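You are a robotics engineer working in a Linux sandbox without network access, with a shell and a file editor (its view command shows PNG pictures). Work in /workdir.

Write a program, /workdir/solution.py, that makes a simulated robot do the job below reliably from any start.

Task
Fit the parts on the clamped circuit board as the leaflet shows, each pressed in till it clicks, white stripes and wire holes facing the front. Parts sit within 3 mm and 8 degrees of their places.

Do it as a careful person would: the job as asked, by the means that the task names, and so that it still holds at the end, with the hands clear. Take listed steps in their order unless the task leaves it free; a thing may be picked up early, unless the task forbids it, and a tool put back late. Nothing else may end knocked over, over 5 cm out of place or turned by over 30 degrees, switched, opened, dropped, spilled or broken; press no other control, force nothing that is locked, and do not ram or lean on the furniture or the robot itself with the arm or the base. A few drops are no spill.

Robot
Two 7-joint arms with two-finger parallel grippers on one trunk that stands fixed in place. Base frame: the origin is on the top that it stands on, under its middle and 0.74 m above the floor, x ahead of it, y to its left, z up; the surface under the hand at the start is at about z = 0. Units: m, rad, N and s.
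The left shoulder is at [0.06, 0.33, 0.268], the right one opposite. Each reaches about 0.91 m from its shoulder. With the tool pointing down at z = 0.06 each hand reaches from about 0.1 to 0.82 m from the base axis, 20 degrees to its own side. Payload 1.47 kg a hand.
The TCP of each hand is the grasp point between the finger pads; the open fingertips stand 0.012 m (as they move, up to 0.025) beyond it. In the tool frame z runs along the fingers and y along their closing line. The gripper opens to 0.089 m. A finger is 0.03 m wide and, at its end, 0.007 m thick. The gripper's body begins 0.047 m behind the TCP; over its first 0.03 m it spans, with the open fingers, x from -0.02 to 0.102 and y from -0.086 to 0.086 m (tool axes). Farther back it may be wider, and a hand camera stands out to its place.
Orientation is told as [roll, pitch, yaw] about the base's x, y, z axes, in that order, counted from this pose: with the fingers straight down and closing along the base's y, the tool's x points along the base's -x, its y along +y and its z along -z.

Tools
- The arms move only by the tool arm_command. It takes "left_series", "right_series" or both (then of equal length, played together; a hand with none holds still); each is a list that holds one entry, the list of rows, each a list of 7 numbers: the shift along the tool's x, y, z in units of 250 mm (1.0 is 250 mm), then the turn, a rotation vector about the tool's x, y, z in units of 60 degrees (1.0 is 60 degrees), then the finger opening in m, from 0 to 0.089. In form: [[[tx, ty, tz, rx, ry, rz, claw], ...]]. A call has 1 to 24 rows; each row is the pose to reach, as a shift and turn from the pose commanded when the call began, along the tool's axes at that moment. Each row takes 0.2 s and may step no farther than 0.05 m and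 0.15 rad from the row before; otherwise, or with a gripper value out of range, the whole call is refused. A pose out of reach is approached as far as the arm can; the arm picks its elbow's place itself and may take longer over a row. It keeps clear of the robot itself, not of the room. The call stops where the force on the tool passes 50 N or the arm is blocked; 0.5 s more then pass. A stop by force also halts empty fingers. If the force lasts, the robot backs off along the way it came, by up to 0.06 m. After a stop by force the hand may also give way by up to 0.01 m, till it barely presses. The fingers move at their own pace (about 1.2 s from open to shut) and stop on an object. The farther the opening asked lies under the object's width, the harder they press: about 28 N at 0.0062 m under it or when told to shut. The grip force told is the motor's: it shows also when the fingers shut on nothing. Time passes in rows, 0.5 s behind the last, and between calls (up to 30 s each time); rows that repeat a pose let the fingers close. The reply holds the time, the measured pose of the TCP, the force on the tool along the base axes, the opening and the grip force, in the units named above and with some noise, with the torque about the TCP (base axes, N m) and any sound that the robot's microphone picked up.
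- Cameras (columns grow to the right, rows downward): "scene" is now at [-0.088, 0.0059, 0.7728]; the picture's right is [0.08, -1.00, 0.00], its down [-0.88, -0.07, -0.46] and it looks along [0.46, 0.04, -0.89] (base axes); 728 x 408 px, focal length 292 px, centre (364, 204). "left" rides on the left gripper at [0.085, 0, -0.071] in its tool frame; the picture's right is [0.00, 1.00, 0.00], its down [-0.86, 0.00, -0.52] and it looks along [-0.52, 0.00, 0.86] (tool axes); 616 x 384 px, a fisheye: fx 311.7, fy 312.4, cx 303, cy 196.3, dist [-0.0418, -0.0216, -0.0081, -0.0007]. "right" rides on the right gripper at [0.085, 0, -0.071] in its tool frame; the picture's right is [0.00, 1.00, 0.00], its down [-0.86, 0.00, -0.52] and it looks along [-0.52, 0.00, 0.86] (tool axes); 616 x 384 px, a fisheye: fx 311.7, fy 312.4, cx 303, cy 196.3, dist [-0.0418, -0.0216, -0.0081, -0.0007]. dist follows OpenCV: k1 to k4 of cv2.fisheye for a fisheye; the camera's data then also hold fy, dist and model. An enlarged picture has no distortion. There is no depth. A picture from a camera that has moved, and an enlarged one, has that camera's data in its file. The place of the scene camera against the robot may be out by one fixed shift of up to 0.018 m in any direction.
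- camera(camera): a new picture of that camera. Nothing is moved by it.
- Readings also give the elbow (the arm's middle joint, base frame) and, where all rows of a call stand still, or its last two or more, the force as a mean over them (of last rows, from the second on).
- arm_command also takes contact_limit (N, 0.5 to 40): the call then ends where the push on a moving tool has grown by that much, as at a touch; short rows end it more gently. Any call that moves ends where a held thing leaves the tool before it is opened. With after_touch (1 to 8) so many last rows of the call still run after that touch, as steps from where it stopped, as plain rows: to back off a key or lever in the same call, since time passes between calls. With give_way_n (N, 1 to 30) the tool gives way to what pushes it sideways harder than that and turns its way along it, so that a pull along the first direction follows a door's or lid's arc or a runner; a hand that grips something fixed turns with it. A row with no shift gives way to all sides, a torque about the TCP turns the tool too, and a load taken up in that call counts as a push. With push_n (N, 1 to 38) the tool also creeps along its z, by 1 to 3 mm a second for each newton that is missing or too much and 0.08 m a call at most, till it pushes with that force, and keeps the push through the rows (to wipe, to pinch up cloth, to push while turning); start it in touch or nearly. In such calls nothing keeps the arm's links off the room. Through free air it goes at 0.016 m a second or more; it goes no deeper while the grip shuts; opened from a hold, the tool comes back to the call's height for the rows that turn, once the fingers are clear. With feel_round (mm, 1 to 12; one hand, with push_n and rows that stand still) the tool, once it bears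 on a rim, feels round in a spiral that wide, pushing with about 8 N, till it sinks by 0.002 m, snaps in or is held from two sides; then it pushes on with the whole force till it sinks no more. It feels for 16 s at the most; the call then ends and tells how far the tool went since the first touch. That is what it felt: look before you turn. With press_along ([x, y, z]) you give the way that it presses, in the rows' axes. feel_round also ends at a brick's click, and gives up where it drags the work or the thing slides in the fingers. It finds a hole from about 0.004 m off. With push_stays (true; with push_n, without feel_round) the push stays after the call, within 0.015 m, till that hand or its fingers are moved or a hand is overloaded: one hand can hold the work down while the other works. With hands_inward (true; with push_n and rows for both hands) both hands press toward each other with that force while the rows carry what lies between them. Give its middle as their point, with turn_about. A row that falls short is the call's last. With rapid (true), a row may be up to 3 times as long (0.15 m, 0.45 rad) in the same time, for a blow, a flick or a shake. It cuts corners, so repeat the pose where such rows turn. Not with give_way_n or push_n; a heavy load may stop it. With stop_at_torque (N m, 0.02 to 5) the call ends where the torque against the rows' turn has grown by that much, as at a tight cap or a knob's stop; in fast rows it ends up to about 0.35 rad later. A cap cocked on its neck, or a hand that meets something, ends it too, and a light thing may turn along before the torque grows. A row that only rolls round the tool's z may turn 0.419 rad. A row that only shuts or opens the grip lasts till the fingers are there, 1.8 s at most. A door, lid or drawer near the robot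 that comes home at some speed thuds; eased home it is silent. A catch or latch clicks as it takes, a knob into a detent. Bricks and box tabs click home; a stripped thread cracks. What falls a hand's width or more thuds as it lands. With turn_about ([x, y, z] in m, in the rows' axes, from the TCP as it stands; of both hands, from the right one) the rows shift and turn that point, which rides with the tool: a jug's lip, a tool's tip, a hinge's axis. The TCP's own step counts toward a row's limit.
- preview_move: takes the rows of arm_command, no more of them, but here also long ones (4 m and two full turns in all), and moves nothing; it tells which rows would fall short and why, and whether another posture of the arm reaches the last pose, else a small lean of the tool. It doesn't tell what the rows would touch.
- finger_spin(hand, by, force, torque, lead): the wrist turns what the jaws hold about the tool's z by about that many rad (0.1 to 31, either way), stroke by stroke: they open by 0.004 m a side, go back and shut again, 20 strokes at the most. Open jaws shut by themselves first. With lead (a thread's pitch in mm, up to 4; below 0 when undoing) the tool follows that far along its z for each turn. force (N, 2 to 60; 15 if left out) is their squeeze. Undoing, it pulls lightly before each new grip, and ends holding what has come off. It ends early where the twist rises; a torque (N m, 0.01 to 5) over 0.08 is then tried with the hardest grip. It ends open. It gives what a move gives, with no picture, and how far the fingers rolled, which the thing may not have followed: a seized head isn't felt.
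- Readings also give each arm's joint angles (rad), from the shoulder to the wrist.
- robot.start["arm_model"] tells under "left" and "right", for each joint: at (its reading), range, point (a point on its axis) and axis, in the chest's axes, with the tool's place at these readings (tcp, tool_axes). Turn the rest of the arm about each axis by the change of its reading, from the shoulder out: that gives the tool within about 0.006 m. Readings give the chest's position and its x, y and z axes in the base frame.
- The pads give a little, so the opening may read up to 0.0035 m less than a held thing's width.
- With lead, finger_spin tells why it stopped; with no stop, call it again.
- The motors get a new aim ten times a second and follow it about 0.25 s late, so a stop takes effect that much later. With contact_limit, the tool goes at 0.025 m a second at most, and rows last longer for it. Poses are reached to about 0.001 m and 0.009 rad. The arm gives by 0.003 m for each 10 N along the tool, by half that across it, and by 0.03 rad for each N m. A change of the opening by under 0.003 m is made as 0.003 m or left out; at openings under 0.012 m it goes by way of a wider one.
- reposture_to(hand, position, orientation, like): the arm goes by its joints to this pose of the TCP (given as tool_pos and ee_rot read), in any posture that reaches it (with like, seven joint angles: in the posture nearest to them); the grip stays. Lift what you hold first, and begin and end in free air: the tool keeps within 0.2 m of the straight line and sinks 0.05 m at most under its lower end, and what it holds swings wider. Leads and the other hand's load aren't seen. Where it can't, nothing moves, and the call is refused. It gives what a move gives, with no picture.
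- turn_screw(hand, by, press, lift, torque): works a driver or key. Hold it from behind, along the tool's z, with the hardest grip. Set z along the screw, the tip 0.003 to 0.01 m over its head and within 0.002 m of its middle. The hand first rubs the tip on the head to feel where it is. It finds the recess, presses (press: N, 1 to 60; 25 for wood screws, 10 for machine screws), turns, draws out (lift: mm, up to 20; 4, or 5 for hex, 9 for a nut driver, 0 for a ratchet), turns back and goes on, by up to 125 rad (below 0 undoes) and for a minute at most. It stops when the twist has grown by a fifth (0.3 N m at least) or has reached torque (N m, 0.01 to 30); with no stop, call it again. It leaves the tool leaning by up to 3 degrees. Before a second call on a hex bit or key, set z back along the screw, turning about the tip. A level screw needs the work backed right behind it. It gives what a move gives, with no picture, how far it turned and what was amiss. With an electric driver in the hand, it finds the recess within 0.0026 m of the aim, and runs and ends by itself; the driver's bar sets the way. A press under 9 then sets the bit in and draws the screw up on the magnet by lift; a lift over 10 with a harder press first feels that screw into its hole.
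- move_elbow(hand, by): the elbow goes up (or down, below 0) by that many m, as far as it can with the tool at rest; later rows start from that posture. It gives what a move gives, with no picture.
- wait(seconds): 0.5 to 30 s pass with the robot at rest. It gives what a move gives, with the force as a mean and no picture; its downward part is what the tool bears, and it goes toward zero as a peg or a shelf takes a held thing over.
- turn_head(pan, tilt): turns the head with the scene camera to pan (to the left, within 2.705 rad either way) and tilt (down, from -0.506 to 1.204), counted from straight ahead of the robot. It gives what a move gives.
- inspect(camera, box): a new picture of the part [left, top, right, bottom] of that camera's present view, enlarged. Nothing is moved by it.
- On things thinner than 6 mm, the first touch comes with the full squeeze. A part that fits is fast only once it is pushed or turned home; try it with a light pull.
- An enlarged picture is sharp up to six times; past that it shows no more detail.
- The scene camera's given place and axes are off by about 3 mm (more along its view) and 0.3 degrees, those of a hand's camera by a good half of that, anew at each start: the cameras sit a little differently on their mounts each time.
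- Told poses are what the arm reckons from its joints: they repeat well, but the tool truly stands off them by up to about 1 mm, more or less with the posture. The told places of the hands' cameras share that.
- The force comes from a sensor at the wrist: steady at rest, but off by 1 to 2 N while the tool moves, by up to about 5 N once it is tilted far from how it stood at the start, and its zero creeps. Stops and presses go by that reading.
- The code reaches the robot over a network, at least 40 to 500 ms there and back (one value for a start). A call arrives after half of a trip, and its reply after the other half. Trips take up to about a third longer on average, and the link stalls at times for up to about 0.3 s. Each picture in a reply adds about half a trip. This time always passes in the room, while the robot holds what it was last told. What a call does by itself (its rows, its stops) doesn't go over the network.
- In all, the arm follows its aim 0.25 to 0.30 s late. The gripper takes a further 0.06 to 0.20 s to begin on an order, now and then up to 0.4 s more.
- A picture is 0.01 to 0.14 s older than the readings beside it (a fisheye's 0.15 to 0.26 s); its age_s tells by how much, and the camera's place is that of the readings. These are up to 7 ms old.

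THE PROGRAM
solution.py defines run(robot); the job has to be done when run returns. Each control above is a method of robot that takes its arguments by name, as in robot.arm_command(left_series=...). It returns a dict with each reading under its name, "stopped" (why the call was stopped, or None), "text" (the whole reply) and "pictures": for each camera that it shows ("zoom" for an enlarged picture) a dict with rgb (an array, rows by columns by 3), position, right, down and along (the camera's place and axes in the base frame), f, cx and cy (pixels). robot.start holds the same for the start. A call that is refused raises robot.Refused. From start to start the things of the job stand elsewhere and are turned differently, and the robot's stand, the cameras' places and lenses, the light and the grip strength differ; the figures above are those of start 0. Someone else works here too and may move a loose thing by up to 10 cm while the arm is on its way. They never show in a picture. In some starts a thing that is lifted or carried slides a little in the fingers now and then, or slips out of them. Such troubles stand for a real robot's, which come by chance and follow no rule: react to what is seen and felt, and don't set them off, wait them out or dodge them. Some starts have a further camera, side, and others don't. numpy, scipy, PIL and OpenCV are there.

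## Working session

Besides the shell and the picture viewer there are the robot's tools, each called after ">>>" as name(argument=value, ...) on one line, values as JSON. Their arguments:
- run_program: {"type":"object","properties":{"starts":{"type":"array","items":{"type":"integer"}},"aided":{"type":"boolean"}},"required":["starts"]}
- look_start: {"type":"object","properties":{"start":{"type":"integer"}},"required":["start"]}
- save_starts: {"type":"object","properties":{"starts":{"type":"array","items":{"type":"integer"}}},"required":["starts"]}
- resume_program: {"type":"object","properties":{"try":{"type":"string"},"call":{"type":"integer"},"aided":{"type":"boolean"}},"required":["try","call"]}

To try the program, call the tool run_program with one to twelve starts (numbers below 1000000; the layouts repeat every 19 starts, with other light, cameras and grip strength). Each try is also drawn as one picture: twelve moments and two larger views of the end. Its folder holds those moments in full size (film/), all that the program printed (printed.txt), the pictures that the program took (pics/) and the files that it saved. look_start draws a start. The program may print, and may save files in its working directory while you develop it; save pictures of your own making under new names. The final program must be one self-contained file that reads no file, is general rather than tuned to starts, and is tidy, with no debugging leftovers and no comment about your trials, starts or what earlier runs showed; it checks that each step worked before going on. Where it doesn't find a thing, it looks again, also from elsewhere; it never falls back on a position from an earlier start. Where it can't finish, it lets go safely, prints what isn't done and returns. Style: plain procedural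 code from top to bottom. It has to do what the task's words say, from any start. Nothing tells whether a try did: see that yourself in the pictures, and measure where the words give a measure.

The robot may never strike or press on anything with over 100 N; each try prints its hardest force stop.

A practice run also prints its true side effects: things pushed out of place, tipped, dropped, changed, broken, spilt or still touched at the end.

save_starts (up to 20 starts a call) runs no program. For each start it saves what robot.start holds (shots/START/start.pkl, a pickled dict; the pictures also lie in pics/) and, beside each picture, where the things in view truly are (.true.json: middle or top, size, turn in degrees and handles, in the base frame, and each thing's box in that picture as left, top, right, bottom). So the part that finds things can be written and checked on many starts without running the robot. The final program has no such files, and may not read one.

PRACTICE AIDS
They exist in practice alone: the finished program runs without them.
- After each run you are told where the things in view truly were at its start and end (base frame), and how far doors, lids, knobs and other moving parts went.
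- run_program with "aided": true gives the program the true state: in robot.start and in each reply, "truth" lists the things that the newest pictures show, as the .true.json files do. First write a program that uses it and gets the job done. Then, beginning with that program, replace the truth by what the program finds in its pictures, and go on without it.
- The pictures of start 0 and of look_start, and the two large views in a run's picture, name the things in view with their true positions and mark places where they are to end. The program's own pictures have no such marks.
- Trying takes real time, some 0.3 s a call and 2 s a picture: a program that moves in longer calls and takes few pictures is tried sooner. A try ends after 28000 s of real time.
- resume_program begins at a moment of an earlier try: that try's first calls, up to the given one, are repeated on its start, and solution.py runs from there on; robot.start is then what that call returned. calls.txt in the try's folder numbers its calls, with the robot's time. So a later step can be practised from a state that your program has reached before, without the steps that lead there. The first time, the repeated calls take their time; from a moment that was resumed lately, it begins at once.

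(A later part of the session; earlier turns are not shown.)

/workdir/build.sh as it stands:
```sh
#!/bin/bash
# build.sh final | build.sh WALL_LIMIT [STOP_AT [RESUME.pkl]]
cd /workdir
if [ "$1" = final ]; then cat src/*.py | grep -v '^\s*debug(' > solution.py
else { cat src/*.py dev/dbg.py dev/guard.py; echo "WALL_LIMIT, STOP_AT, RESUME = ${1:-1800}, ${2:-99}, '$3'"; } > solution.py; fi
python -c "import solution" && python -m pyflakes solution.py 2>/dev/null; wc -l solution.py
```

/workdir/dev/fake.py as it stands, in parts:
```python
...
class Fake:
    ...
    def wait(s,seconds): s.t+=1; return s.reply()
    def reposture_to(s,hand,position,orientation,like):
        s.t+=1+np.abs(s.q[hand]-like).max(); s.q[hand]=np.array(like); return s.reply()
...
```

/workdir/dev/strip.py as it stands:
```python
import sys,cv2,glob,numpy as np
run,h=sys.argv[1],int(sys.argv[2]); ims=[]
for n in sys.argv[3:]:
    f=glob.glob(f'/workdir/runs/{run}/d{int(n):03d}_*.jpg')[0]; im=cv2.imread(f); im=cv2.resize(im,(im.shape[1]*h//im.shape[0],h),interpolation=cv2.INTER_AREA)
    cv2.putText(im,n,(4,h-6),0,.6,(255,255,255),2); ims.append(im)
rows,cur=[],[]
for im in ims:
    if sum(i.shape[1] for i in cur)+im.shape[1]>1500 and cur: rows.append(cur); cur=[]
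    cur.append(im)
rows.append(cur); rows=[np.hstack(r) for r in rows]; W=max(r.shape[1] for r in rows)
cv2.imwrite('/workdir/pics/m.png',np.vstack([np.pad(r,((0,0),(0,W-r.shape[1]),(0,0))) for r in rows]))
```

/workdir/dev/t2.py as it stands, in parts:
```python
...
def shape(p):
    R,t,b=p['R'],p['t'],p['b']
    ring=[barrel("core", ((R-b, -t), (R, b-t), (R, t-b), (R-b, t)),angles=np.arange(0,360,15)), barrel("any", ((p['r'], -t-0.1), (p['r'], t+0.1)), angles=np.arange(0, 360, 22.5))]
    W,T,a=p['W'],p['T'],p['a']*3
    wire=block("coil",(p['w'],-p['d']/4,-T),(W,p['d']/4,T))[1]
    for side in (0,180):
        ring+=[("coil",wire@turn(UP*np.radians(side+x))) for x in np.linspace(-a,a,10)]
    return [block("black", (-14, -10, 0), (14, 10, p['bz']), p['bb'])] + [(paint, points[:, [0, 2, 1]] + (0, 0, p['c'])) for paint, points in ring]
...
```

View /workdir/runs/057_start138/film.png

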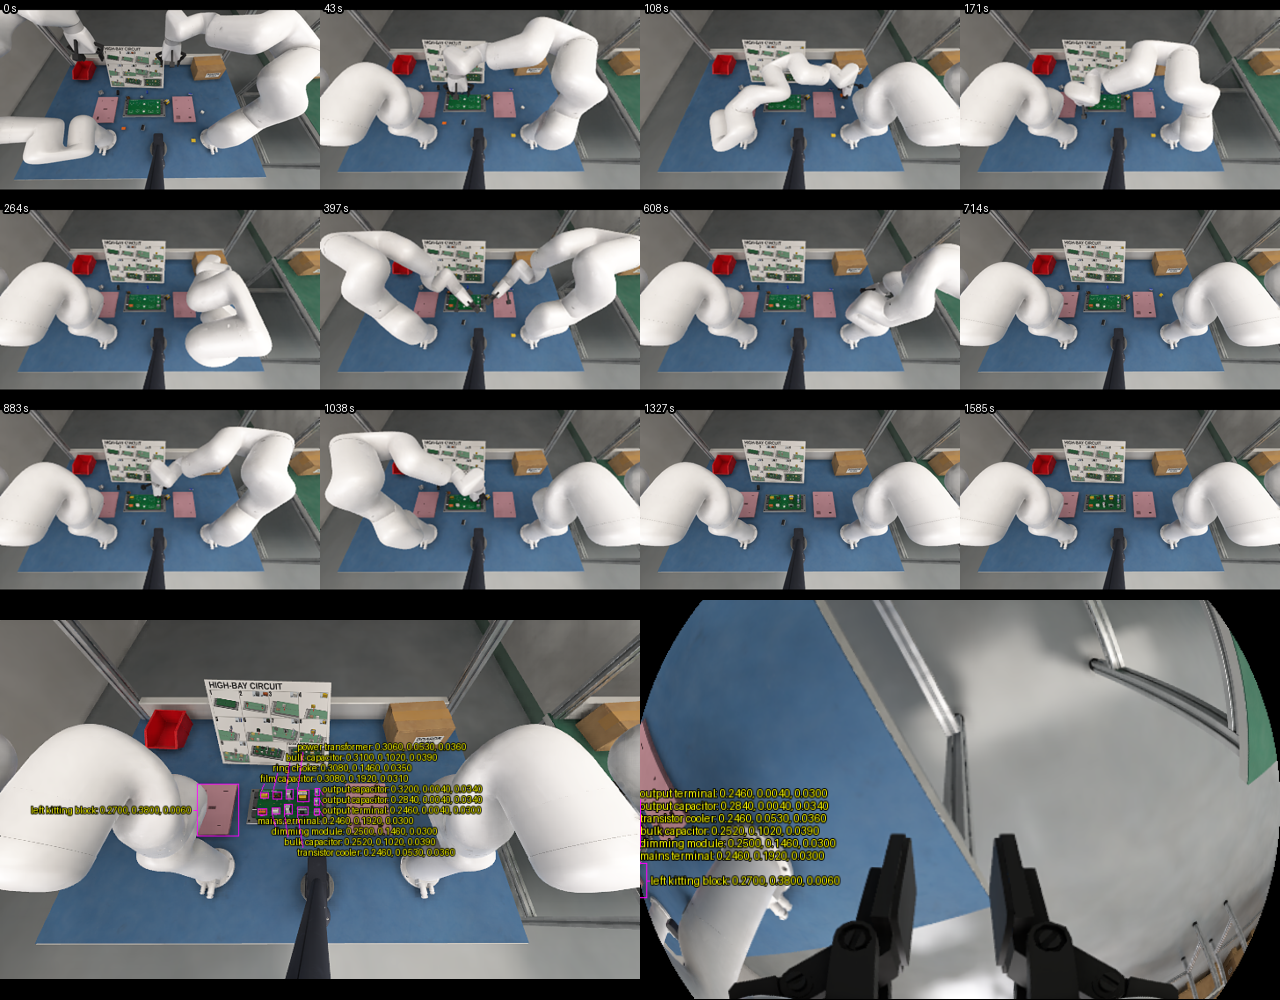

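```bash
cd /workdir; cat > solution.py <<'E'
def run(robot):
    import numpy as np
    from scipy.spatial.transform import Rotation
    for hand, s in (("left", 1), ("right", -1)):
        try: robot.reposture_to(hand=hand, position=[0.3, 0.5 * s, 0.3], orientation=[0, 0, 0])
        except robot.Refused as e: print(e)
    robot.turn_head(pan=0.0, tilt=0.35)
    robot.camera(camera="scene")
    robot.reposture_to(hand="right", position=[0.3, -0.45, 0.5], orientation=[0, -1.5, 0.6])
    robot.wait(seconds=0.5)
    robot.camera(camera="right")
    robot.inspect(camera="right", box=[110, 2, 500, 382])
E
```

```text
(no output)
```

>>> run_program(starts=[138,0], aided=true)

```text
start 138: the program ran to its end; ended at 13 s after 8 calls; force stops 0; side effects: none; picture: runs/058_start138/film.png
truly, at the start (base frame, m): mains terminal middle [0.133, 0.23, 0.007], turned -90.0 degrees; film capacitor middle [0.053, -0.22, 0.006], turned -92.0 degrees; ring choke middle [0.361, 0.231, 0.013], turned 32.0 degrees; dimming module middle [0.239, -0.31, 0.008], turned 51.0 degrees; bulk capacitor middle [0.407, 0.314, 0.011], turned -170.0 degrees; bulk capacitor middle [0.135, 0.102, 0.011], turned -9.0 degrees; power transformer middle [0.317, -0.061, 0.019], turned 136.0 degrees; transistor cooler middle [0.413, 0.444, 0.008], turned -151.0 degrees; output capacitor middle [0.393, -0.248, 0.008], turned -109.0 degrees; output capacitor middle [0.41, 0.088, 0.008], turned -173.0 degrees; output terminal middle [0.371, 0.129, 0.007], turned -39.0 degrees; leaflet middle [0.556, 0.166, 0.133], turned -92.0 degrees; right kitting block middle [0.27, -0.18, 0.006], turned -90.0 degrees; left kitting block middle [0.27, 0.38, 0.006], turned -90.0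 degrees; board carton middle [0.61, -0.4, 0.06], turned -86.0 degrees
truly, at the end (base frame, m): mains terminal middle [0.133, 0.23, 0.007], turned -90.0 degrees; ring choke middle [0.361, 0.231, 0.013], turned 32.0 degrees; dimming module middle [0.239, -0.31, 0.008], turned 51.0 degrees; bulk capacitor middle [0.407, 0.314, 0.011], turned -170.0 degrees; bulk capacitor middle [0.135, 0.102, 0.011], turned -9.0 degrees; power transformer middle [0.317, -0.061, 0.019], turned 136.0 degrees; transistor cooler middle [0.413, 0.444, 0.008], turned -151.0 degrees; output capacitor middle [0.393, -0.248, 0.008], turned -109.0 degrees; output capacitor middle [0.41, 0.088, 0.008], turned -173.0 degrees; output terminal middle [0.371, 0.129, 0.007], turned -39.0 degrees; left kitting block middle [0.27, 0.38, 0.006], turned -90.0 degrees; emptied bin middle [0.605, 0.62, 0.038], turned -93.0 degrees

start 0: the program ran to its end; ended at 13 s after 8 calls; force stops 0; side effects: none; picture: runs/058_start0/film.png
truly, at the start (base frame, m): mains terminal middle [0.511, 0.345, 0.007], turned -59.0 degrees; film capacitor middle [0.534, -0.359, 0.006], turned -132.0 degrees; ring choke middle [0.269, 0.161, 0.009], turned -43.0 degrees; dimming module middle [0.147, -0.123, 0.008], turned 166.0 degrees; bulk capacitor middle [0.241, 0.293, 0.011], turned -129.0 degrees; bulk capacitor middle [0.29, 0.419, 0.011], turned 179.0 degrees; power transformer middle [0.5, -0.077, 0.017], turned -163.0 degrees; transistor cooler middle [0.433, 0.161, 0.012], turned 123.0 degrees; output capacitor middle [0.201, -0.2, 0.008], turned -145.0 degrees; output capacitor middle [0.25, -0.146, 0.008], turned 36.0 degrees; output terminal middle [0.498, -0.132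, 0.007], turned -88.0 degrees; leaflet middle [0.656, -0.072, 0.133], turned -85.0 degrees; left kitting block middle [0.37, 0.28, 0.006], turned -90.0 degrees; right kitting block middle [0.37, -0.28, 0.006], turned -90.0 degrees
truly, at the end (base frame, m): mains terminal middle [0.511, 0.345, 0.007], turned -59.0 degrees; film capacitor middle [0.534, -0.359, 0.006], turned -132.0 degrees; ring choke middle [0.269, 0.161, 0.009], turned -43.0 degrees; dimming module middle [0.147, -0.123, 0.008], turned 166.0 degrees; bulk capacitor middle [0.241, 0.293, 0.011], turned -129.0 degrees; bulk capacitor middle [0.29, 0.419, 0.011], turned 179.0 degrees; power transformer middle [0.5, -0.077, 0.017], turned -163.0 degrees; transistor cooler middle [0.433, 0.161, 0.012], turned 123.0 degrees; output capacitor middle [0.201, -0.2, 0.008], turned -145.0 degrees; output capacitor middle [0.25, -0.146, 0.008], turned 36.0 degrees; output terminal middle [0.498, -0.132, 0.007], turned -88.0 degrees; left kitting block middle [0.37, 0.28, 0.006], turned -90.0 degrees
```

```bash
cd /workdir; ./build.sh final; ls runs/058_start138/pics; python - <<'E'
import cv2,numpy as np,glob
rows=[]
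for s in (138,0):
    d=f'/workdir/runs/058_start{s}/pics/'
    a=cv2.imread(sorted(glob.glob(d+'*scene.png'))[-1]); b=cv2.imread(sorted(glob.glob(d+'*right.png'))[-1])
    rows.append(np.hstack([a,np.pad(b,((0,a.shape[0]-b.shape[0]),(0,0),(0,0)))]))
cv2.imwrite('/workdir/pics/m.png',np.vstack(rows))
E
cat $(ls runs/058_start138/pics/*scene.json | tail -1); echo; cat $(ls runs/058_start138/pics/*right.json | tail -1)
```

```text
2129 solution.py
000_left.json
000_left.png
000_right.json
000_right.png
000_scene.json
000_scene.png
005_scene.json
005_scene.png
009_right.json
009_right.png
010_zoom.json
010_zoom.png
{"position": [-0.05, 0.0001, 0.8432], "right": [0.0008, -1.0, 0.0], "down": [-0.3447, -0.0003, -0.9387], "along": [0.9387, 0.0008, -0.3447], "f": 265.4, "cx": 364.0, "cy": 204.0, "age_s": 0.078}
{"position": [0.2361, -0.4945, 0.4221], "right": [-0.5658, 0.8245, -0.0025], "down": [-0.3736, -0.2537, 0.8922], "along": [0.735, 0.5058, 0.4516], "f": 311.7, "cx": 303.0, "cy": 196.3, "fy": 312.4, "dist": [-0.0418, -0.0216, -0.0081, -0.0007], "model": "fisheye", "age_s": 0.213}
```

View /workdir/pics/m.png

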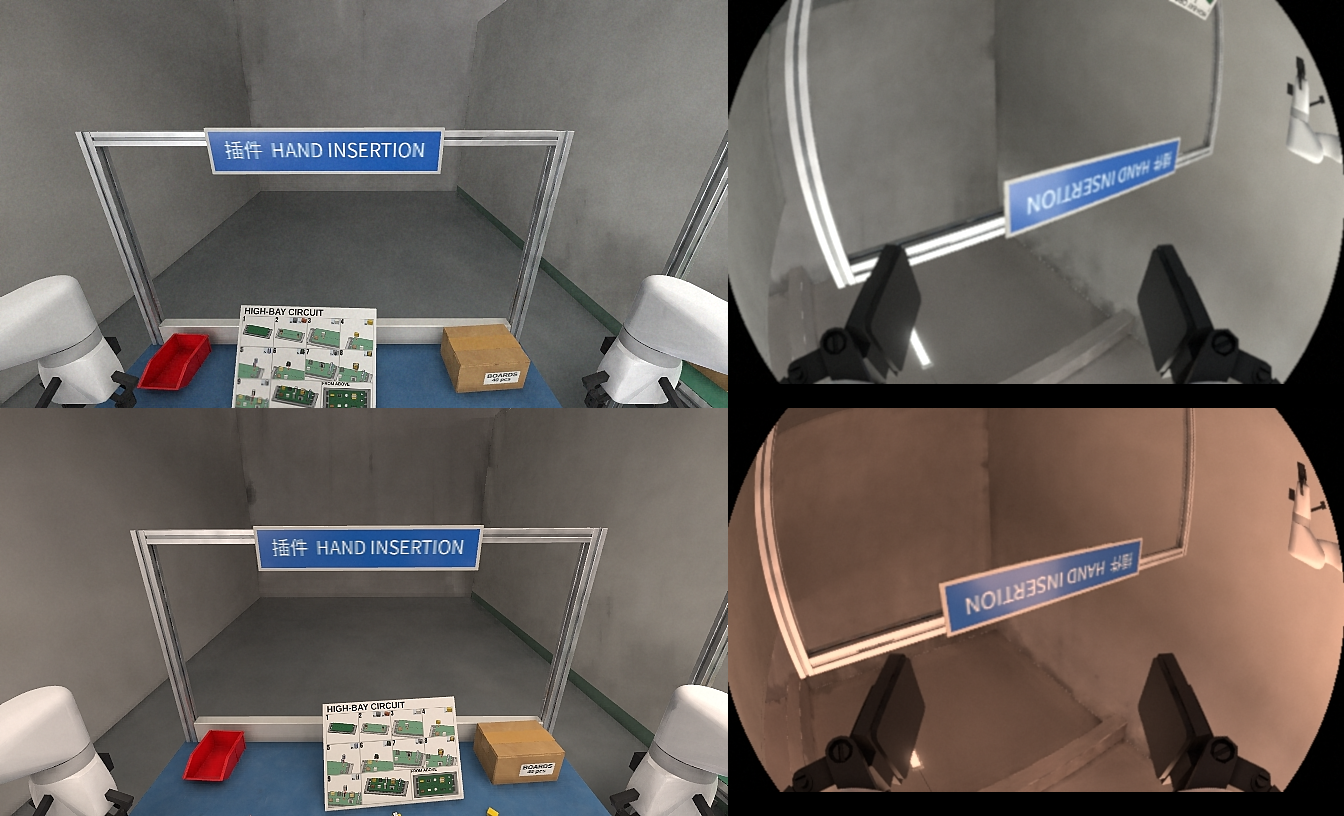

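```bash
cd /workdir; grep -E "^(42[0-9]|43[0-2]) " runs/057_start144/trace.txt | cut -c1-230; grep -E "in hand" runs/057_start144/log.txt | sed -n '9,30p' | cut -c1-60; ls runs/057_start144/pics | tail -6; python dev/strip.py 057_start144 490 28 41 51
```

```text
420 w654 t812.8 arm_command r2x[0.2, -1.0, 2.0, 0.0, 0.0, 0.0, 0.0] | r p[419.8, -242.9, 66.3] F[-1.2, -1.6, 15.0] w16.0 g28.0 
421 w655 t814.0 arm_command r2x[-0.0, -0.9, 2.0, 0.0, 0.0, 0.0, 0.0] | r p[419.8, -242.9, 66.2] F[-1.8, -0.6, 17.6] w16.0 g28.5 
422 w656 t815.3 arm_command r2x[0.2, -1.0, 2.0, 0.0, 0.0, 0.0, 0.0] | r p[419.7, -242.9, 66.2] F[-1.7, -1.4, 21.7] w16.0 g28.0 
423 w657 t816.6 arm_command r2x[0.0, -1.0, 2.0, 0.0, 0.0, 0.0, 0.0] | r p[419.1, -242.6, 65.6] F[-0.6, 0.1, 22.3] w16.0 g28.3 
424 w658 t817.8 arm_command r2x[0.3, -0.8, 2.0, 0.0, 0.0, 0.0, 0.0] | r p[418.9, -242.6, 60.3] F[4.7, 0.9, 13.6] w16.0 g28.1  HEARD snap
425 w658 t819.1 arm_command r2x[0.4, 6.8, -8.8, 0.0, 0.0, 0.0, 0.0] | r p[419.7, -242.6, 60.2] F[1.8, 0.2, -0.1] w16.0 g28.2 
426 w659 t820.5 arm_command r1x[0.0, 0.0, 0.0, 0.0, 0.0, 0.0, 24.0] | r p[419.4, -242.8, 59.8] F[0.5, -0.2, -0.2] w24.8 g0.1 
427 w660 t822.1 arm_command r4x[0.0, 0.0, -45.0, 0.0, 0.0, 0.0, 24.0] | r p[418.9, -233.3, 104.0] F[0.5, -0.3, -0.4] w24.8 g0.0 
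428 w661 t824.2 arm_command r1x[0.0, 0.0, 0.0, 0.0, 0.0, 0.0, 89.0] | r p[418.9, -233.3, 104.1] F[0.3, -0.3, -0.5] w88.7 g0.0 
429 w662 t826.8 reposture_to | r p[446.1, -282.7, 111.0] F[0.0, -1.4, -1.1] w88.7 g0.1 
430 w663 t828.1 wait seconds=0.5 | l p[100.0, 661.3, 218.4] F[0.2, 0.8, 0.4] w30.3 g0.0 | r p[446.1, -282.4, 111.2] F[0.1, -1.0, -0.8] w88.7 g0.0 
431 w664 tNone inspect camera=right 
432 w665 t830.8 arm_command r3x[-0.3, -90.0, -0.6, 0.1, 0.3, -0.1, 89.0] | r p[369.0, -327.4, 111.7] F[0.4, -1.5, -0.8] w88.7 g0.1 
352 in hand d024 right 41.0 [-0.5  0.1 -0.5] [ 0.  -0.6  0. 
395 in hand d027 left 17.0 [0.  0.2 0.1] [2.1 0.3 0. ]
407 in hand d028 right 33.0 [-0.2  0.2  0.7] [0.  0.1 0. ]
562 in hand d039 right 36.0 [-0.2  0.1 -0.1] [ 0.1 -0.2 -0. 
579 in hand d040 left 51.0 [-3.4  0.1  5.5] [-0.   1.4  0. ]
582 in hand d041 left 49.0 [0.1 0.  0. ] [0.  0.3 0. ]
660 in hand d048 left 68.0 [-0.   0.2  0.6] [-0.  -0.1  0. ]
672 in hand d049 right 52.0 [-0.9  0.1  0.1] [ 0. -1.  0.]
738 in hand d054 left 72.0 [-0.7  0.2 -0.4] [ 0.1  0.1 -0.2]
750 in hand d055 right 62.0 [-3.2  0.3  5.2] [-0.   0.5  0.1
753 in hand d056 right 66.0 [ 0.2 -0.  -0.1] [-0.1 -0.1  0. 
793 in hand d059 right 200.0 [-0.5  0.   0.3] [ 0.  -0.3 -0.
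835 in hand d062 right 76.0 [-0.3  0.2 -0.1] [-0.4 -0.3  0.1
848 in hand d063 left 69.0 [-0.8  0.1  1.1] [ 0.  -0.3 -0. ]
943 in hand d070 right 88.0 [-0.2  0.4  0.3] [-179.1    0.1 
955 in hand d071 left 82.0 [0.5 0.2 2.5] [-0.   1.9  0. ]
991_zoom.json
991_zoom.png
994_zoom.json
994_zoom.png
998_zoom.json
998_zoom.png
```

View /workdir/pics/m.png

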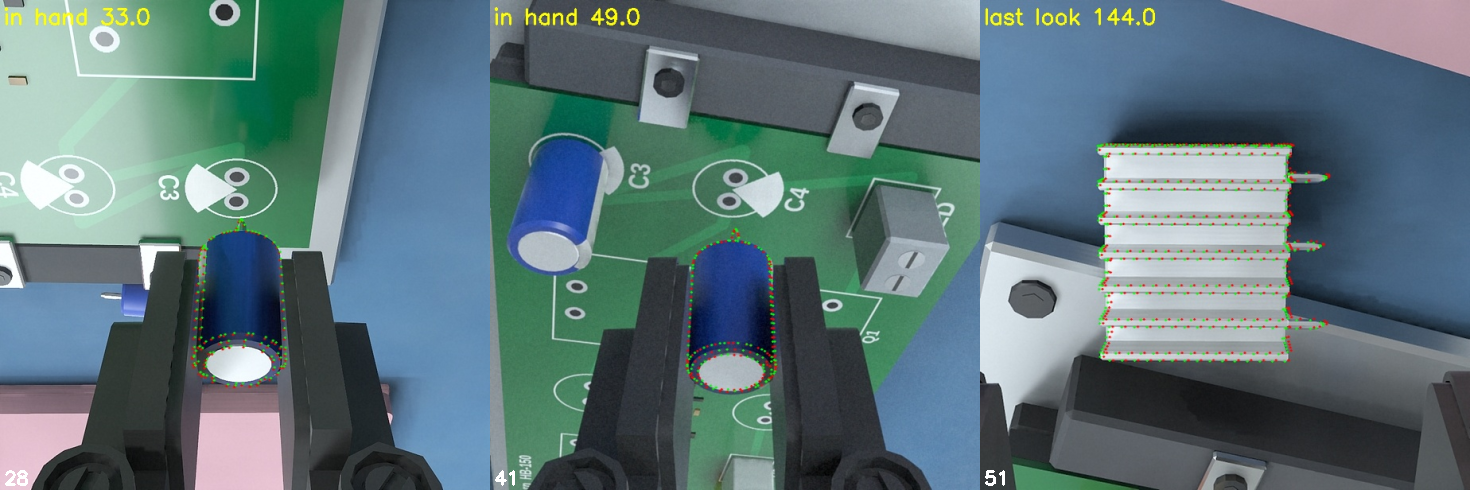

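```bash
cd /workdir; wc -l src/*.py; cat src/i_fit.py
```

```text
   109 src/a_head.py
   157 src/b_models.py
   301 src/c_vision.py
    56 src/c_xboard.py
   160 src/d_arms.py
   222 src/e_move.py
    33 src/f_calib.py
   245 src/f_survey.py
   181 src/g_find.py
   456 src/h_grasp.py
   241 src/i_fit.py
  2161 total


# ---------------------------------------------------------------- passing a part on and fitting it
ON_PINS = (PIN_LENGTH - 0.3) * MM


def hand_over(cell, giver):
    """Pass a part that is held by its foot to the other hand, which takes it by its top; True if that holds it."""
    taker, held = OTHER[giver], cell["holds"][giver]
    rotation = turn([0, 1.05, 0]) @ axes_from(np.array([0, SIDE[giver], -1.0]), [0, -SIDE[giver], -1])
    relative, width, _ = taking_pose(held)
    set_fingers(cell, taker, width + 0.014)
    for height in (0.1, 0.125, 0.15):
        station = backed_off((np.array([max(0.18, cell["board"][0][0] - 0.145), 0, height]), rotation), 0.02)
        meeting = compose(station, relative)
        ways = {giver: [station, backed_off(station, HOVER)], taker: [backed_off(meeting, HOVER), meeting]}
        if all(find_posture(cell, hand, poses) for hand, poses in ways.items()):
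            break
    met = all(go_to(cell, hand, poses) and still_holds(cell, giver) for hand, poses in ways.items())
    if not (met and look_in_hand(cell, giver)):
        return False
    relative, width, area = taking_pose(held)
    debug("taking", relative[0] / MM, width, area)
    if area < LEAST_AREA or held["pose"][1][0, 2] > -0.88:
        return False
    if not (close_in(cell, taker, compose(tool_pose(cell, giver), relative), 0.025) and still_holds(cell, giver)):
        withdraw(cell, taker, HOVER)
        return False
    if not grip(cell, taker, held["kind"], compose(tool_pose(cell, giver), held["pose"]), width):
        let_go(cell, taker, width + 0.02)
        return False
    let_go(cell, giver, cell["width"][giver] + 0.014)
    park(cell, giver)
    return still_holds(cell, taker)


def seat_on(board, index):
    _, x, y = PLACES[index]
    return compose(board, (np.array([x, y, 0]) * MM, np.eye(3)))


def height_over(cell, hand, seat):
    return compose(tool_pose(cell, hand), cell["holds"][hand]["pose"])[0][2] - seat[0][2]


def take_aim(cell, hand, index):
    """Hold the part over its place and measure both in one picture; returns the seat's pose, or None."""
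    held, seat = cell["holds"][hand], seat_on(cell["board"], index)
    choose_front(held)
    for _ in range(3):
        tool, hover = tool_pose(cell, hand), over_seat(held, seat, 0.02)
        if np.linalg.norm(tool[0] - hover[0]) > 0.02 or np.linalg.norm(tool[1] - hover[1]) > 0.3:
            if tool[0][2] < 0.1:
                lift(cell, hand, 0.04)
            if not (go_to(cell, hand, way_to_seat(held, seat)) and still_holds(cell, hand)):
                return None
        slide(cell, hand, hover, step=0.012)
        view = look_in_hand(cell, hand, seat[0])
        if view is None:
            return None
        holes, pixels = find_rings(view, cell["board"], HOLES, 4)
        seat = seat_on(fit_board(view, cell["board"], holes, pixels, (0.05, 0.05, 10, 3))[0], index)
        debug("aim", len(holes), (seat[0] - seat_on(cell["board"], index)[0]) / MM)
        aimed = over_seat(held, seat, 0.02)
        if np.linalg.norm(aimed[0] - hover[0]) < 0.003 and np.linalg.norm(turn_between(aimed[1], hover[1])) < 0.08:
            break
    return seat


def bear_down(cell, hand, home, force):
    """Go down toward a tool position in steps, till a click is heard or a force is reached, and ease off again.

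    Under a load the arm gives outward, so a loaded step is steered inward and away from any sideways force.
    While the pins still stand on top of the board, the force stays below that at which a part slides in the fingers.
    Returns the least height over that position.
    """
    unloaded, load, aim = wrench(cell, hand)[0], np.zeros(3), tool_pose(cell, hand)[0]
    inward, off = unit((cell["arm"][hand]["points"][0] - home) * (1, 1, 0)), aim - home
    for _ in range(20):
        steer = (0.6 * inward + np.clip(0.2 * load, -1, 1)) * MM if load[2] > 1.5 else -0.6 * off
        shift = steer * (1, 1, 0) - 2 * MM * UP
        nudge(cell, hand, shift)
        aim, load, off = aim + shift, wrench(cell, hand)[0] - unloaded, tool_pose(cell, hand)[0] - home
        debug("step", ((aim - home) / MM).round(1), (off / MM).round(1), load.round(1), cell["clicked"])
        if cell["clicked"] or off[2] < -2.5 * MM or load[2] > (force if off[2] < ON_PINS else min(force, 10)):
            break
    nudge(cell, hand, home + off - aim)
    return off[2]


def feel_depth(cell, hand, seat, aside):
    """Set the pins down beside their holes to learn how far the part is from the camera, which pictures show poorly.

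    False if they don't touch about where they should.
    """
    held = cell["holds"][hand]
    beside = over_seat(held, compose(seat, (aside, np.eye(3))), 0)
    slide(cell, hand, shifted(beside, 0.01 * UP), step=0.006, contact_limit=5)
    excess = bear_down(cell, hand, beside[0], 3) - PIN_LENGTH * MM
    debug("depth", held["kind"], excess / MM)
    ray = held["pose"][0] - cell["mount"][hand]
    held["pose"] = shifted(held["pose"], -ray * excess / (beside[1] @ ray)[2])
    lift(cell, hand, 0.005)
    return still_holds(cell, hand) and abs(excess) < 0.006


def push_home(cell, hand, kind, seat):
    """Let go of a part that stands in its holes, and press on its top with the shut fingertips."""
    let_go(cell, hand, cell["width"][hand] + 0.008)
    rotation = axes_from(tool_pose(cell, hand)[1][:, 0], -UP)
    on_top = backed_off((seat[0] + UP * MODELS[kind]["top"], rotation), finger_reach(0))
    slide(cell, hand, backed_off(on_top, 0.03))
    set_fingers(cell, hand, 0)
    slide(cell, hand, backed_off(on_top, 0.009), step=0.008)
    debug("hop", "tips", np.zeros(3))
    bear_down(cell, hand, on_top[0], 34)
    withdraw(cell, hand, HOVER)


def press_in(cell, hand, seat, spiral):
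    """Press the held part into its seat, feeling round for the holes if the pins stay on top; True if it has sunk in."""
    home = over_seat(cell["holds"][hand], seat, 0)
    slide(cell, hand, shifted(home, 0.011 * UP))
    debug("hop", 0, ((tool_pose(cell, hand)[0] - home[0]) / MM).round(1))
    height = bear_down(cell, hand, home[0], 30)
    if height > 0.004 and not cell["clicked"] and still_holds(cell, hand):
        debug("hop", spiral, ((tool_pose(cell, hand)[0] - home[0]) / MM).round(1))
        command(cell, hand, np.zeros((3, 6)), push_n=8, press_along=(-UP @ home[1]).tolist(), feel_round=spiral)
        debug("felt", cell["reading"]["stopped"], ((tool_pose(cell, hand)[0] - home[0]) / MM).round(1))
        if not cell["clicked"]:
            height = bear_down(cell, hand, home[0] + (tool_pose(cell, hand)[0] - home[0]) * (1, 1, 0), 30)
    return height < 0.004


def insert(cell, hand, index):
    """Fit the held part at its place, aiming anew and feeling wider after a miss; True once it has clicked home."""
    kind, x, _ = PLACES[index]
    for spiral in (2, 3, 4):
        seat = take_aim(cell, hand, index)
        if seat is None:
            return False
        cell["clicked"] = False
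        sunk = feel_depth(cell, hand, seat, np.array([-2 * np.sign(x), -3.5, 0]) * MM) and press_in(cell, hand, seat, spiral)
        if cell["clicked"]:
            let_go(cell, hand, cell["width"][hand] + 0.008)
        elif sunk and look_in_hand(cell, hand) and height_over(cell, hand, seat) < 0.0035:
            push_home(cell, hand, kind, seat)
            cell["stale"] |= not cell["clicked"]
        if not still_holds(cell, hand):
            break
        lift(cell, hand, 0.012)
    if not cell["clicked"]:
        lift(cell, hand, 0.04)
    return cell["clicked"]


def fit_part(cell, index):
    """Find, take and fit the part for one place, beginning anew after a mishap; True if it is fitted."""
    kind, missed = PLACES[index][0], 0
    cell.update(seat=seat_on(cell["board"], index), failed={hand: [] for hand in HANDS}, shyness=0, unseen=[])
    cell["to fit"] = list(dict.fromkeys(later for later, _, _ in PLACES[index:]))
    for _ in range(14):
        thing = find_part(cell, kind)
        if thing is None:
            return False
        plan = missed % 3 < 2 and plan_grasp(cell, thing, ("top", "foot")) or plan_grasp(cell, thing, ("anyhow",))
        debug("plan", kind, plan and {k: v for k, v in plan.items() if k not in ("tool", "way", "rocking")})
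        if (plan is None or missed >= 3) and make_room(cell, thing):
            missed = 0
        elif plan is None and cell["shyness"] > -0.012:
            cell["shyness"] -= 0.008
        elif plan is None:
            thing["tried"].add(kind)
        elif not pick(cell, thing, plan):
            missed += 1
        elif plan["role"] != "anyhow":
            hand = plan["hand"]
            if plan["role"] == "foot":
                hand = OTHER[hand] if hand_over(cell, hand) else None
            if hand and insert(cell, hand, index):
                cell["fitted"].append(as_thing(kind, cell["seat"]))
                return True
        if cell["holds"]["left"] or cell["holds"]["right"]:
            missed, cell["shyness"] = 0, max(cell["shyness"], 0)
        for hand in HANDS:
            put_down(cell, hand)
    return False


def new_cell(robot):
    """All that the program knows; till it has looked, the whole table counts as cluttered."""
    start = robot.start
    cell = {"robot": robot, "lens": start["pictures"], "arm": {hand: read_arm(start, hand) for hand in HANDS},
            "asked": dict.fromkeys(HANDS, OPEN), "holds": dict.fromkeys(HANDS), "mount": dict.fromkeys(HANDS, CAMERA_AT),
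            "mat": dict.fromkeys(HANDS), "scene error": np.zeros(3), "rounds": 0, "stale": False, "clicked": False,
            "tall": [box(standing(0, 0), (520, -400, 0), (800, 400, 270))],
            "low": [box(standing(0, 0), (-1000, -1000, 0), (1000, 1000, 60))], "loose": [], "fitted": [],
            "attempted": [], "failed": {hand: [] for hand in HANDS}, "shyness": 0}
    note(cell, start)
    return cell


def out_of_place(cell):
    """The kinds of the fitted parts that don't show at their places in a last look over the board."""
    gone, hold = [], stiffness(np.eye(3), (3, 3, 3), (300, 300, 300))
    for low, high in ((-92, -2), (47, 96)):
        parts = [part for part, (_, x, _) in zip(cell["fitted"], PLACES) if low <= x <= high]
        views = two_views(cell, place(cell["board"], np.array([(low + high) / 2, 0, 15]) * MM), 0.085) if parts else []
        for part in parts if views else []:
            own = [{key: value for key, value in view.items() if key != "paints"} for view in views]
            score, _ = best_fit(MODELS[part["kind"]], [part["pose"]], own, (1.5, 0.8, 0.5), hold)
            debug("closing", part["kind"], round(score), (_[0] - part["pose"][0]) / MM)
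            if score < -LEAST_EVIDENCE:
                gone.append(part["kind"])
    return gone


def fit_parts(cell):
    """Fit the parts in the leaflet's order, ending at one that can't be fitted; returns the kinds that are missing."""
    try:
        for index in range(len(cell["fitted"]), len(PLACES)):
            debug("=====", index, cell)
            if not fit_part(cell, index):
                break
    except cell["robot"].Refused as refusal:
        print("The robot refused a move:", refusal)
        for hand in HANDS:
            put_down(cell, hand)
    missing = out_of_place(cell) + [kind for kind, _, _ in PLACES[len(cell["fitted"]):]]
    for hand in HANDS:
        park(cell, hand)
    return missing


def run(robot):
    cell = new_cell(robot)
    if not learn_cell(cell):
        print("Not done: the circuit board was not found, so no part is fitted.")
        return
    missing = fit_parts(cell)
    print("Not done: " + ", ".join(missing) + " not fitted." if missing else "All parts are fitted and clicked home.")
```

```bash
cd /workdir; cat src/e_move.py
```

```text
# ---------------------------------------------------------------- moving and looking

def note(cell, reply):
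    cell["reading"] = reply
    cell["width"] = {hand: reply[hand + "_width"] for hand in HANDS}
    cell["clicked"] |= any(word in str(reply.get("heard")) for word in ("snap", "click"))
    return reply


def rest(cell):
    return note(cell, cell["robot"].wait(seconds=0.5))


def wrench(cell, hand):
    """The force and the moment on a tool, as two rows."""
    return np.array([cell["reading"][hand + "_contact_force"], cell["reading"][hand + "_moment"]])


def obstacles(cell, but=None):
    """Boxes for all that is known to stand on the table."""
    return cell["tall"] + cell["low"] + [thing["box"] for thing in cell["loose"] + cell["fitted"] if thing is not but]


def command(cell, hand, rows, **options):
    """Play rows of a shift (m) and a turn (rad) along the tool's axes, the fingers staying as last asked."""
    rows = [(np.divide(row, [0.25] * 3 + [np.pi / 3] * 3)).tolist() + [cell["asked"][hand]] for row in rows]
    return note(cell, cell["robot"].arm_command(**{hand + "_series": [rows]}, **options))


def row_between(tool, pose):
    """The shift and the turn, along a tool's axes, that take it to a pose."""
    return np.concatenate([(pose[0] - tool[0]) @ tool[1], turn_between(tool[1], pose[1]) @ tool[1]])


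def slide(cell, hand, pose, step=0.04, **options):
    """Take the tool along a straight line to a pose."""
    row = row_between(tool_pose(cell, hand), pose)
    count = int(np.clip(np.ceil(max(np.linalg.norm(row[:3]) / step, np.linalg.norm(row[3:]) / 0.14)), 1, 24))
    return command(cell, hand, np.outer(np.arange(1, count + 1) / count, row), **options)


def nudge(cell, hand, shift):
    """Shift the tool's aim along the base axes."""
    return command(cell, hand, [[*shift @ tool_pose(cell, hand)[1], 0, 0, 0]] * 2)


def backed_off(tool, distance):
    return shifted(tool, -distance * tool[1][:, 2])


def withdraw(cell, hand, distance):
    """Back the tool off along its own axis."""
    slide(cell, hand, backed_off(tool_pose(cell, hand), distance), step=0.015)


def lift(cell, hand, distance):
    slide(cell, hand, shifted(tool_pose(cell, hand), distance * UP), step=0.012)


def avoid(cell, hand, joints):
    """Shun a posture that the robot would not take, and keep a little farther from its body than before."""
    cell["failed"][hand].append(joints)
    cell["shyness"] = min(cell["shyness"] + 0.005, 0.015)


def close_in(cell, hand, pose, distance):
    """Feel the way along the tool's axis over the last distance to a pose; False if the hand can't get there."""
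    start = joints_of(cell, hand)
    slide(cell, hand, backed_off(pose, distance))
    stopped = slide(cell, hand, pose, step=0.005, contact_limit=5)["stopped"]
    short = np.linalg.norm(tool_pose(cell, hand)[0] - pose[0])
    debug("close in", stopped, ((tool_pose(cell, hand)[0] - pose[0]) @ pose[1] / MM).round(1))
    if short > 0.003:
        if not stopped:
            avoid(cell, hand, start)
        slide(cell, hand, backed_off(pose, distance), step=0.015)
    elif stopped:
        withdraw(cell, hand, 1.5 * MM)
    elif short > MM:
        slide(cell, hand, pose)
    return short <= 0.003


def set_fingers(cell, hand, opening):
    """Drive the fingers to an opening and return the width at which they come to rest."""
    if cell["asked"][hand] != opening:
        cell["asked"][hand] = float(opening)
        command(cell, hand, np.zeros((1, 6)))
    return cell["width"][hand]


def is_free_way(cell, hand, stops, boxes):
    """Whether the joints can go straight from posture to posture; only near its ends may the way be as tight as they are."""
    legs = [np.linspace(first, last, 6 + int(14 * np.abs(last - first).max())) for first, last in zip(stops, stops[1:])]
    lines = [forward(cell["arm"][hand], leg)[0] for leg in legs]
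    for line in lines:
        way = unit(line[-1] - line[0])
        astray = np.linalg.norm(line - line[0] - np.outer((line - line[0]) @ way, way), axis=1).max()
        if astray > 0.17 or line[:, 2].min() < min(line[0, 2], line[-1, 2]) - 0.04:
            return False
    gaps = clearance(cell, hand, np.vstack(legs), boxes)
    gone = np.concatenate([[0], np.cumsum(np.linalg.norm(np.diff(np.vstack(lines), axis=0), axis=1))])
    return (gaps > np.minimum(0.015, np.minimum(gaps[0] + 0.1 * gone, gaps[-1] + 0.1 * (gone[-1] - gone)) - 0.003)).all()


def detours(arm, hand, now, goal):
    """Rows of postures to go by: first ones that raise the tool and draw it in, then ones spread round the way."""
    ends = forward(arm, np.vstack([now, goal]))[0]
    ways = itertools.product(((0.05, 0), (0.1, 0), (0.05, 0.07), (0.16, 0.05), (0.1, 0.14), (0.1, -0.06)),
                             ((0.5,), (0.25, 0.75), (0, 1), (0, 0.5, 1)))
    for (rise, inward), shares in sorted(ways, key=lambda way: np.abs(way[0]).sum() + 0.04 * len(way[1])):
        joints = now + np.outer(shares, goal - now)
        position, rotation, _, _ = forward(arm, joints)
        position[:, 2] = np.maximum(position[:, 2], np.interp(shares, (0, 1), ends[:, 2])) + rise
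        position += inward * unit([0.25, 0.3 * SIDE[hand], 0] - position * [1, 1, 0])
        joints, reached = inverse(arm, (position, rotation), joints, easing=0)
        if reached.all():
            yield joints
    random = np.random.default_rng(0)
    for shares in [(0.5,), (0.2, 0.7), (0, 0.5, 1)] * 100:
        joints = now + np.outer(shares, goal - now) + random.normal(0, 0.25, 7)
        if joints[:, 3].max() < 2.75:
            yield joints


def plan_path(cell, hand, goal):
    """Postures that lead from the present one to the goal through free air, or None."""
    arm, now, boxes = cell["arm"][hand], joints_of(cell, hand), obstacles(cell) + grown(cell["tall"], 0.015)
    if is_free_way(cell, hand, [now, goal], boxes):
        return [goal]
    for between in detours(arm, hand, now, goal):
        if (joint_room(arm, between).min() > 0.02 and clearance(cell, hand, between, boxes).min() > 0.005
                and is_free_way(cell, hand, [now, *between, goal], boxes)):
            return [*between, goal]
    return None


def swing(cell, hand, joints, pose=None, splits=2):
    """One move by the joints; a move that the robot refuses is tried in halves."""
    if pose is None:
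        position, rotation, _, _ = forward(cell["arm"][hand], joints)
        pose = position[0], rotation[0]
    angles = Rotation.from_matrix(pose[1] @ TOOL_DOWN).as_euler("xyz")
    try:
        reply = cell["robot"].reposture_to(hand=hand, position=pose[0].tolist(), orientation=angles.tolist(),
                                           like=joints.tolist())
    except cell["robot"].Refused:
        debug("refused", hand, joints_of(cell, hand), joints)
        halfway = (joints_of(cell, hand) + joints) / 2
        return splits > 0 and swing(cell, hand, halfway, None, splits - 1) and swing(cell, hand, joints, pose, splits - 1)
    note(cell, reply)
    if reply["stopped"]:
        cell["stale"] = True
    debug("swing", hand, pose[0], joints, reply["time_s"], reply["stopped"])
    return np.linalg.norm(tool_pose(cell, hand)[0] - pose[0]) < 0.01


def travel(cell, hand, joints, pose=None):
    """Bring an arm to a posture through free air; a posture that it fails to reach is avoided from then on."""
    path = plan_path(cell, hand, joints)
    if path and all(swing(cell, hand, stop) for stop in path[:-1]) and swing(cell, hand, joints, pose):
        return True
    debug("no way" if path else "no path", hand, joints_of(cell, hand), joints)
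    avoid(cell, hand, joints)
    return False


def is_parked(cell, hand):
    away = np.linalg.norm(tool_pose(cell, hand)[0] - forward(cell["arm"][hand], PARK)[0][0])
    return away < 0.03 and np.abs(joints_of(cell, hand) - PARK)[[1, 3]].max() < 0.3 and joints_of(cell, hand)[0] < -1.0


def park(cell, hand):
    """Swing an arm out to its own side, clear of the work and of the scene camera's view."""
    return is_parked(cell, hand) or travel(cell, hand, PARK)


def go_to(cell, hand, poses):
    """Travel to the first pose, in a posture from which the others can be reached; an idle other arm is parked."""
    found = find_posture(cell, hand, poses)
    if found is None:
        return False
    if not cell["holds"][OTHER[hand]]:
        park(cell, OTHER[hand])
    return travel(cell, hand, found[1], poses[0])


def aim_pose(point, heading, lean, distance):
    """Tool pose with its x axis toward a heading, leaning so far, whose camera looks at a point."""
    rotation = turn(UP * heading) @ turn([0, -lean, 0]) @ np.diag([1.0, -1.0, -1.0])
    return point - rotation @ (CAMERA_AT + distance * CAMERA_AXES[:, 2]), rotation


def as_view(picture, at, mat):
    """A picture with its camera's pose and the mat's tone in it."""
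    axes = Rotation.from_matrix(np.stack([picture["right"], picture["down"], picture["along"]], 1)).as_matrix()
    return {"rgb": picture["rgb"], "at": np.array(at), "axes": axes, "f": picture["f"],
            "centre": np.array([picture["cx"], picture["cy"]]), "mat": mat_tone(picture["rgb"], mat)}


def enlarged(cell, camera, middle, half):
    """An enlarged picture of a square round a pixel, kept within the camera's view."""
    size = np.array(cell["lens"][camera]["rgb"].shape[1::-1])
    half = np.clip(half, 52, size[1] / 2 - 1)
    middle = np.clip(middle, half, size - half)
    area = np.concatenate([middle - half, middle + half]).round().astype(int).tolist()
    return cell["robot"].inspect(camera=camera, box=area)["pictures"]["zoom"]


def look(cell, hand, point, radius):
    """An enlarged picture from a hand's camera of what lies within a radius of a point."""
    rest(cell)
    lens = cell["lens"][hand]
    tool = tool_pose(cell, hand)
    ray = (place(invert(tool), point) - CAMERA_AT) @ CAMERA_AXES
    off_axis = np.arctan2(np.hypot(ray[0], ray[1]), ray[2])
    middle = np.array([lens["cx"], lens["cy"]]) + lens["f"] * off_axis * unit(ray[:2])
    picture = enlarged(cell, hand, middle, lens["f"] * np.arctan(radius / np.linalg.norm(ray)))
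    view = as_view(picture, place(tool, cell["mount"][hand]), cell["mat"][hand])
    return dict(view, camera=hand, tool=tool, width=cell["width"][hand])
```

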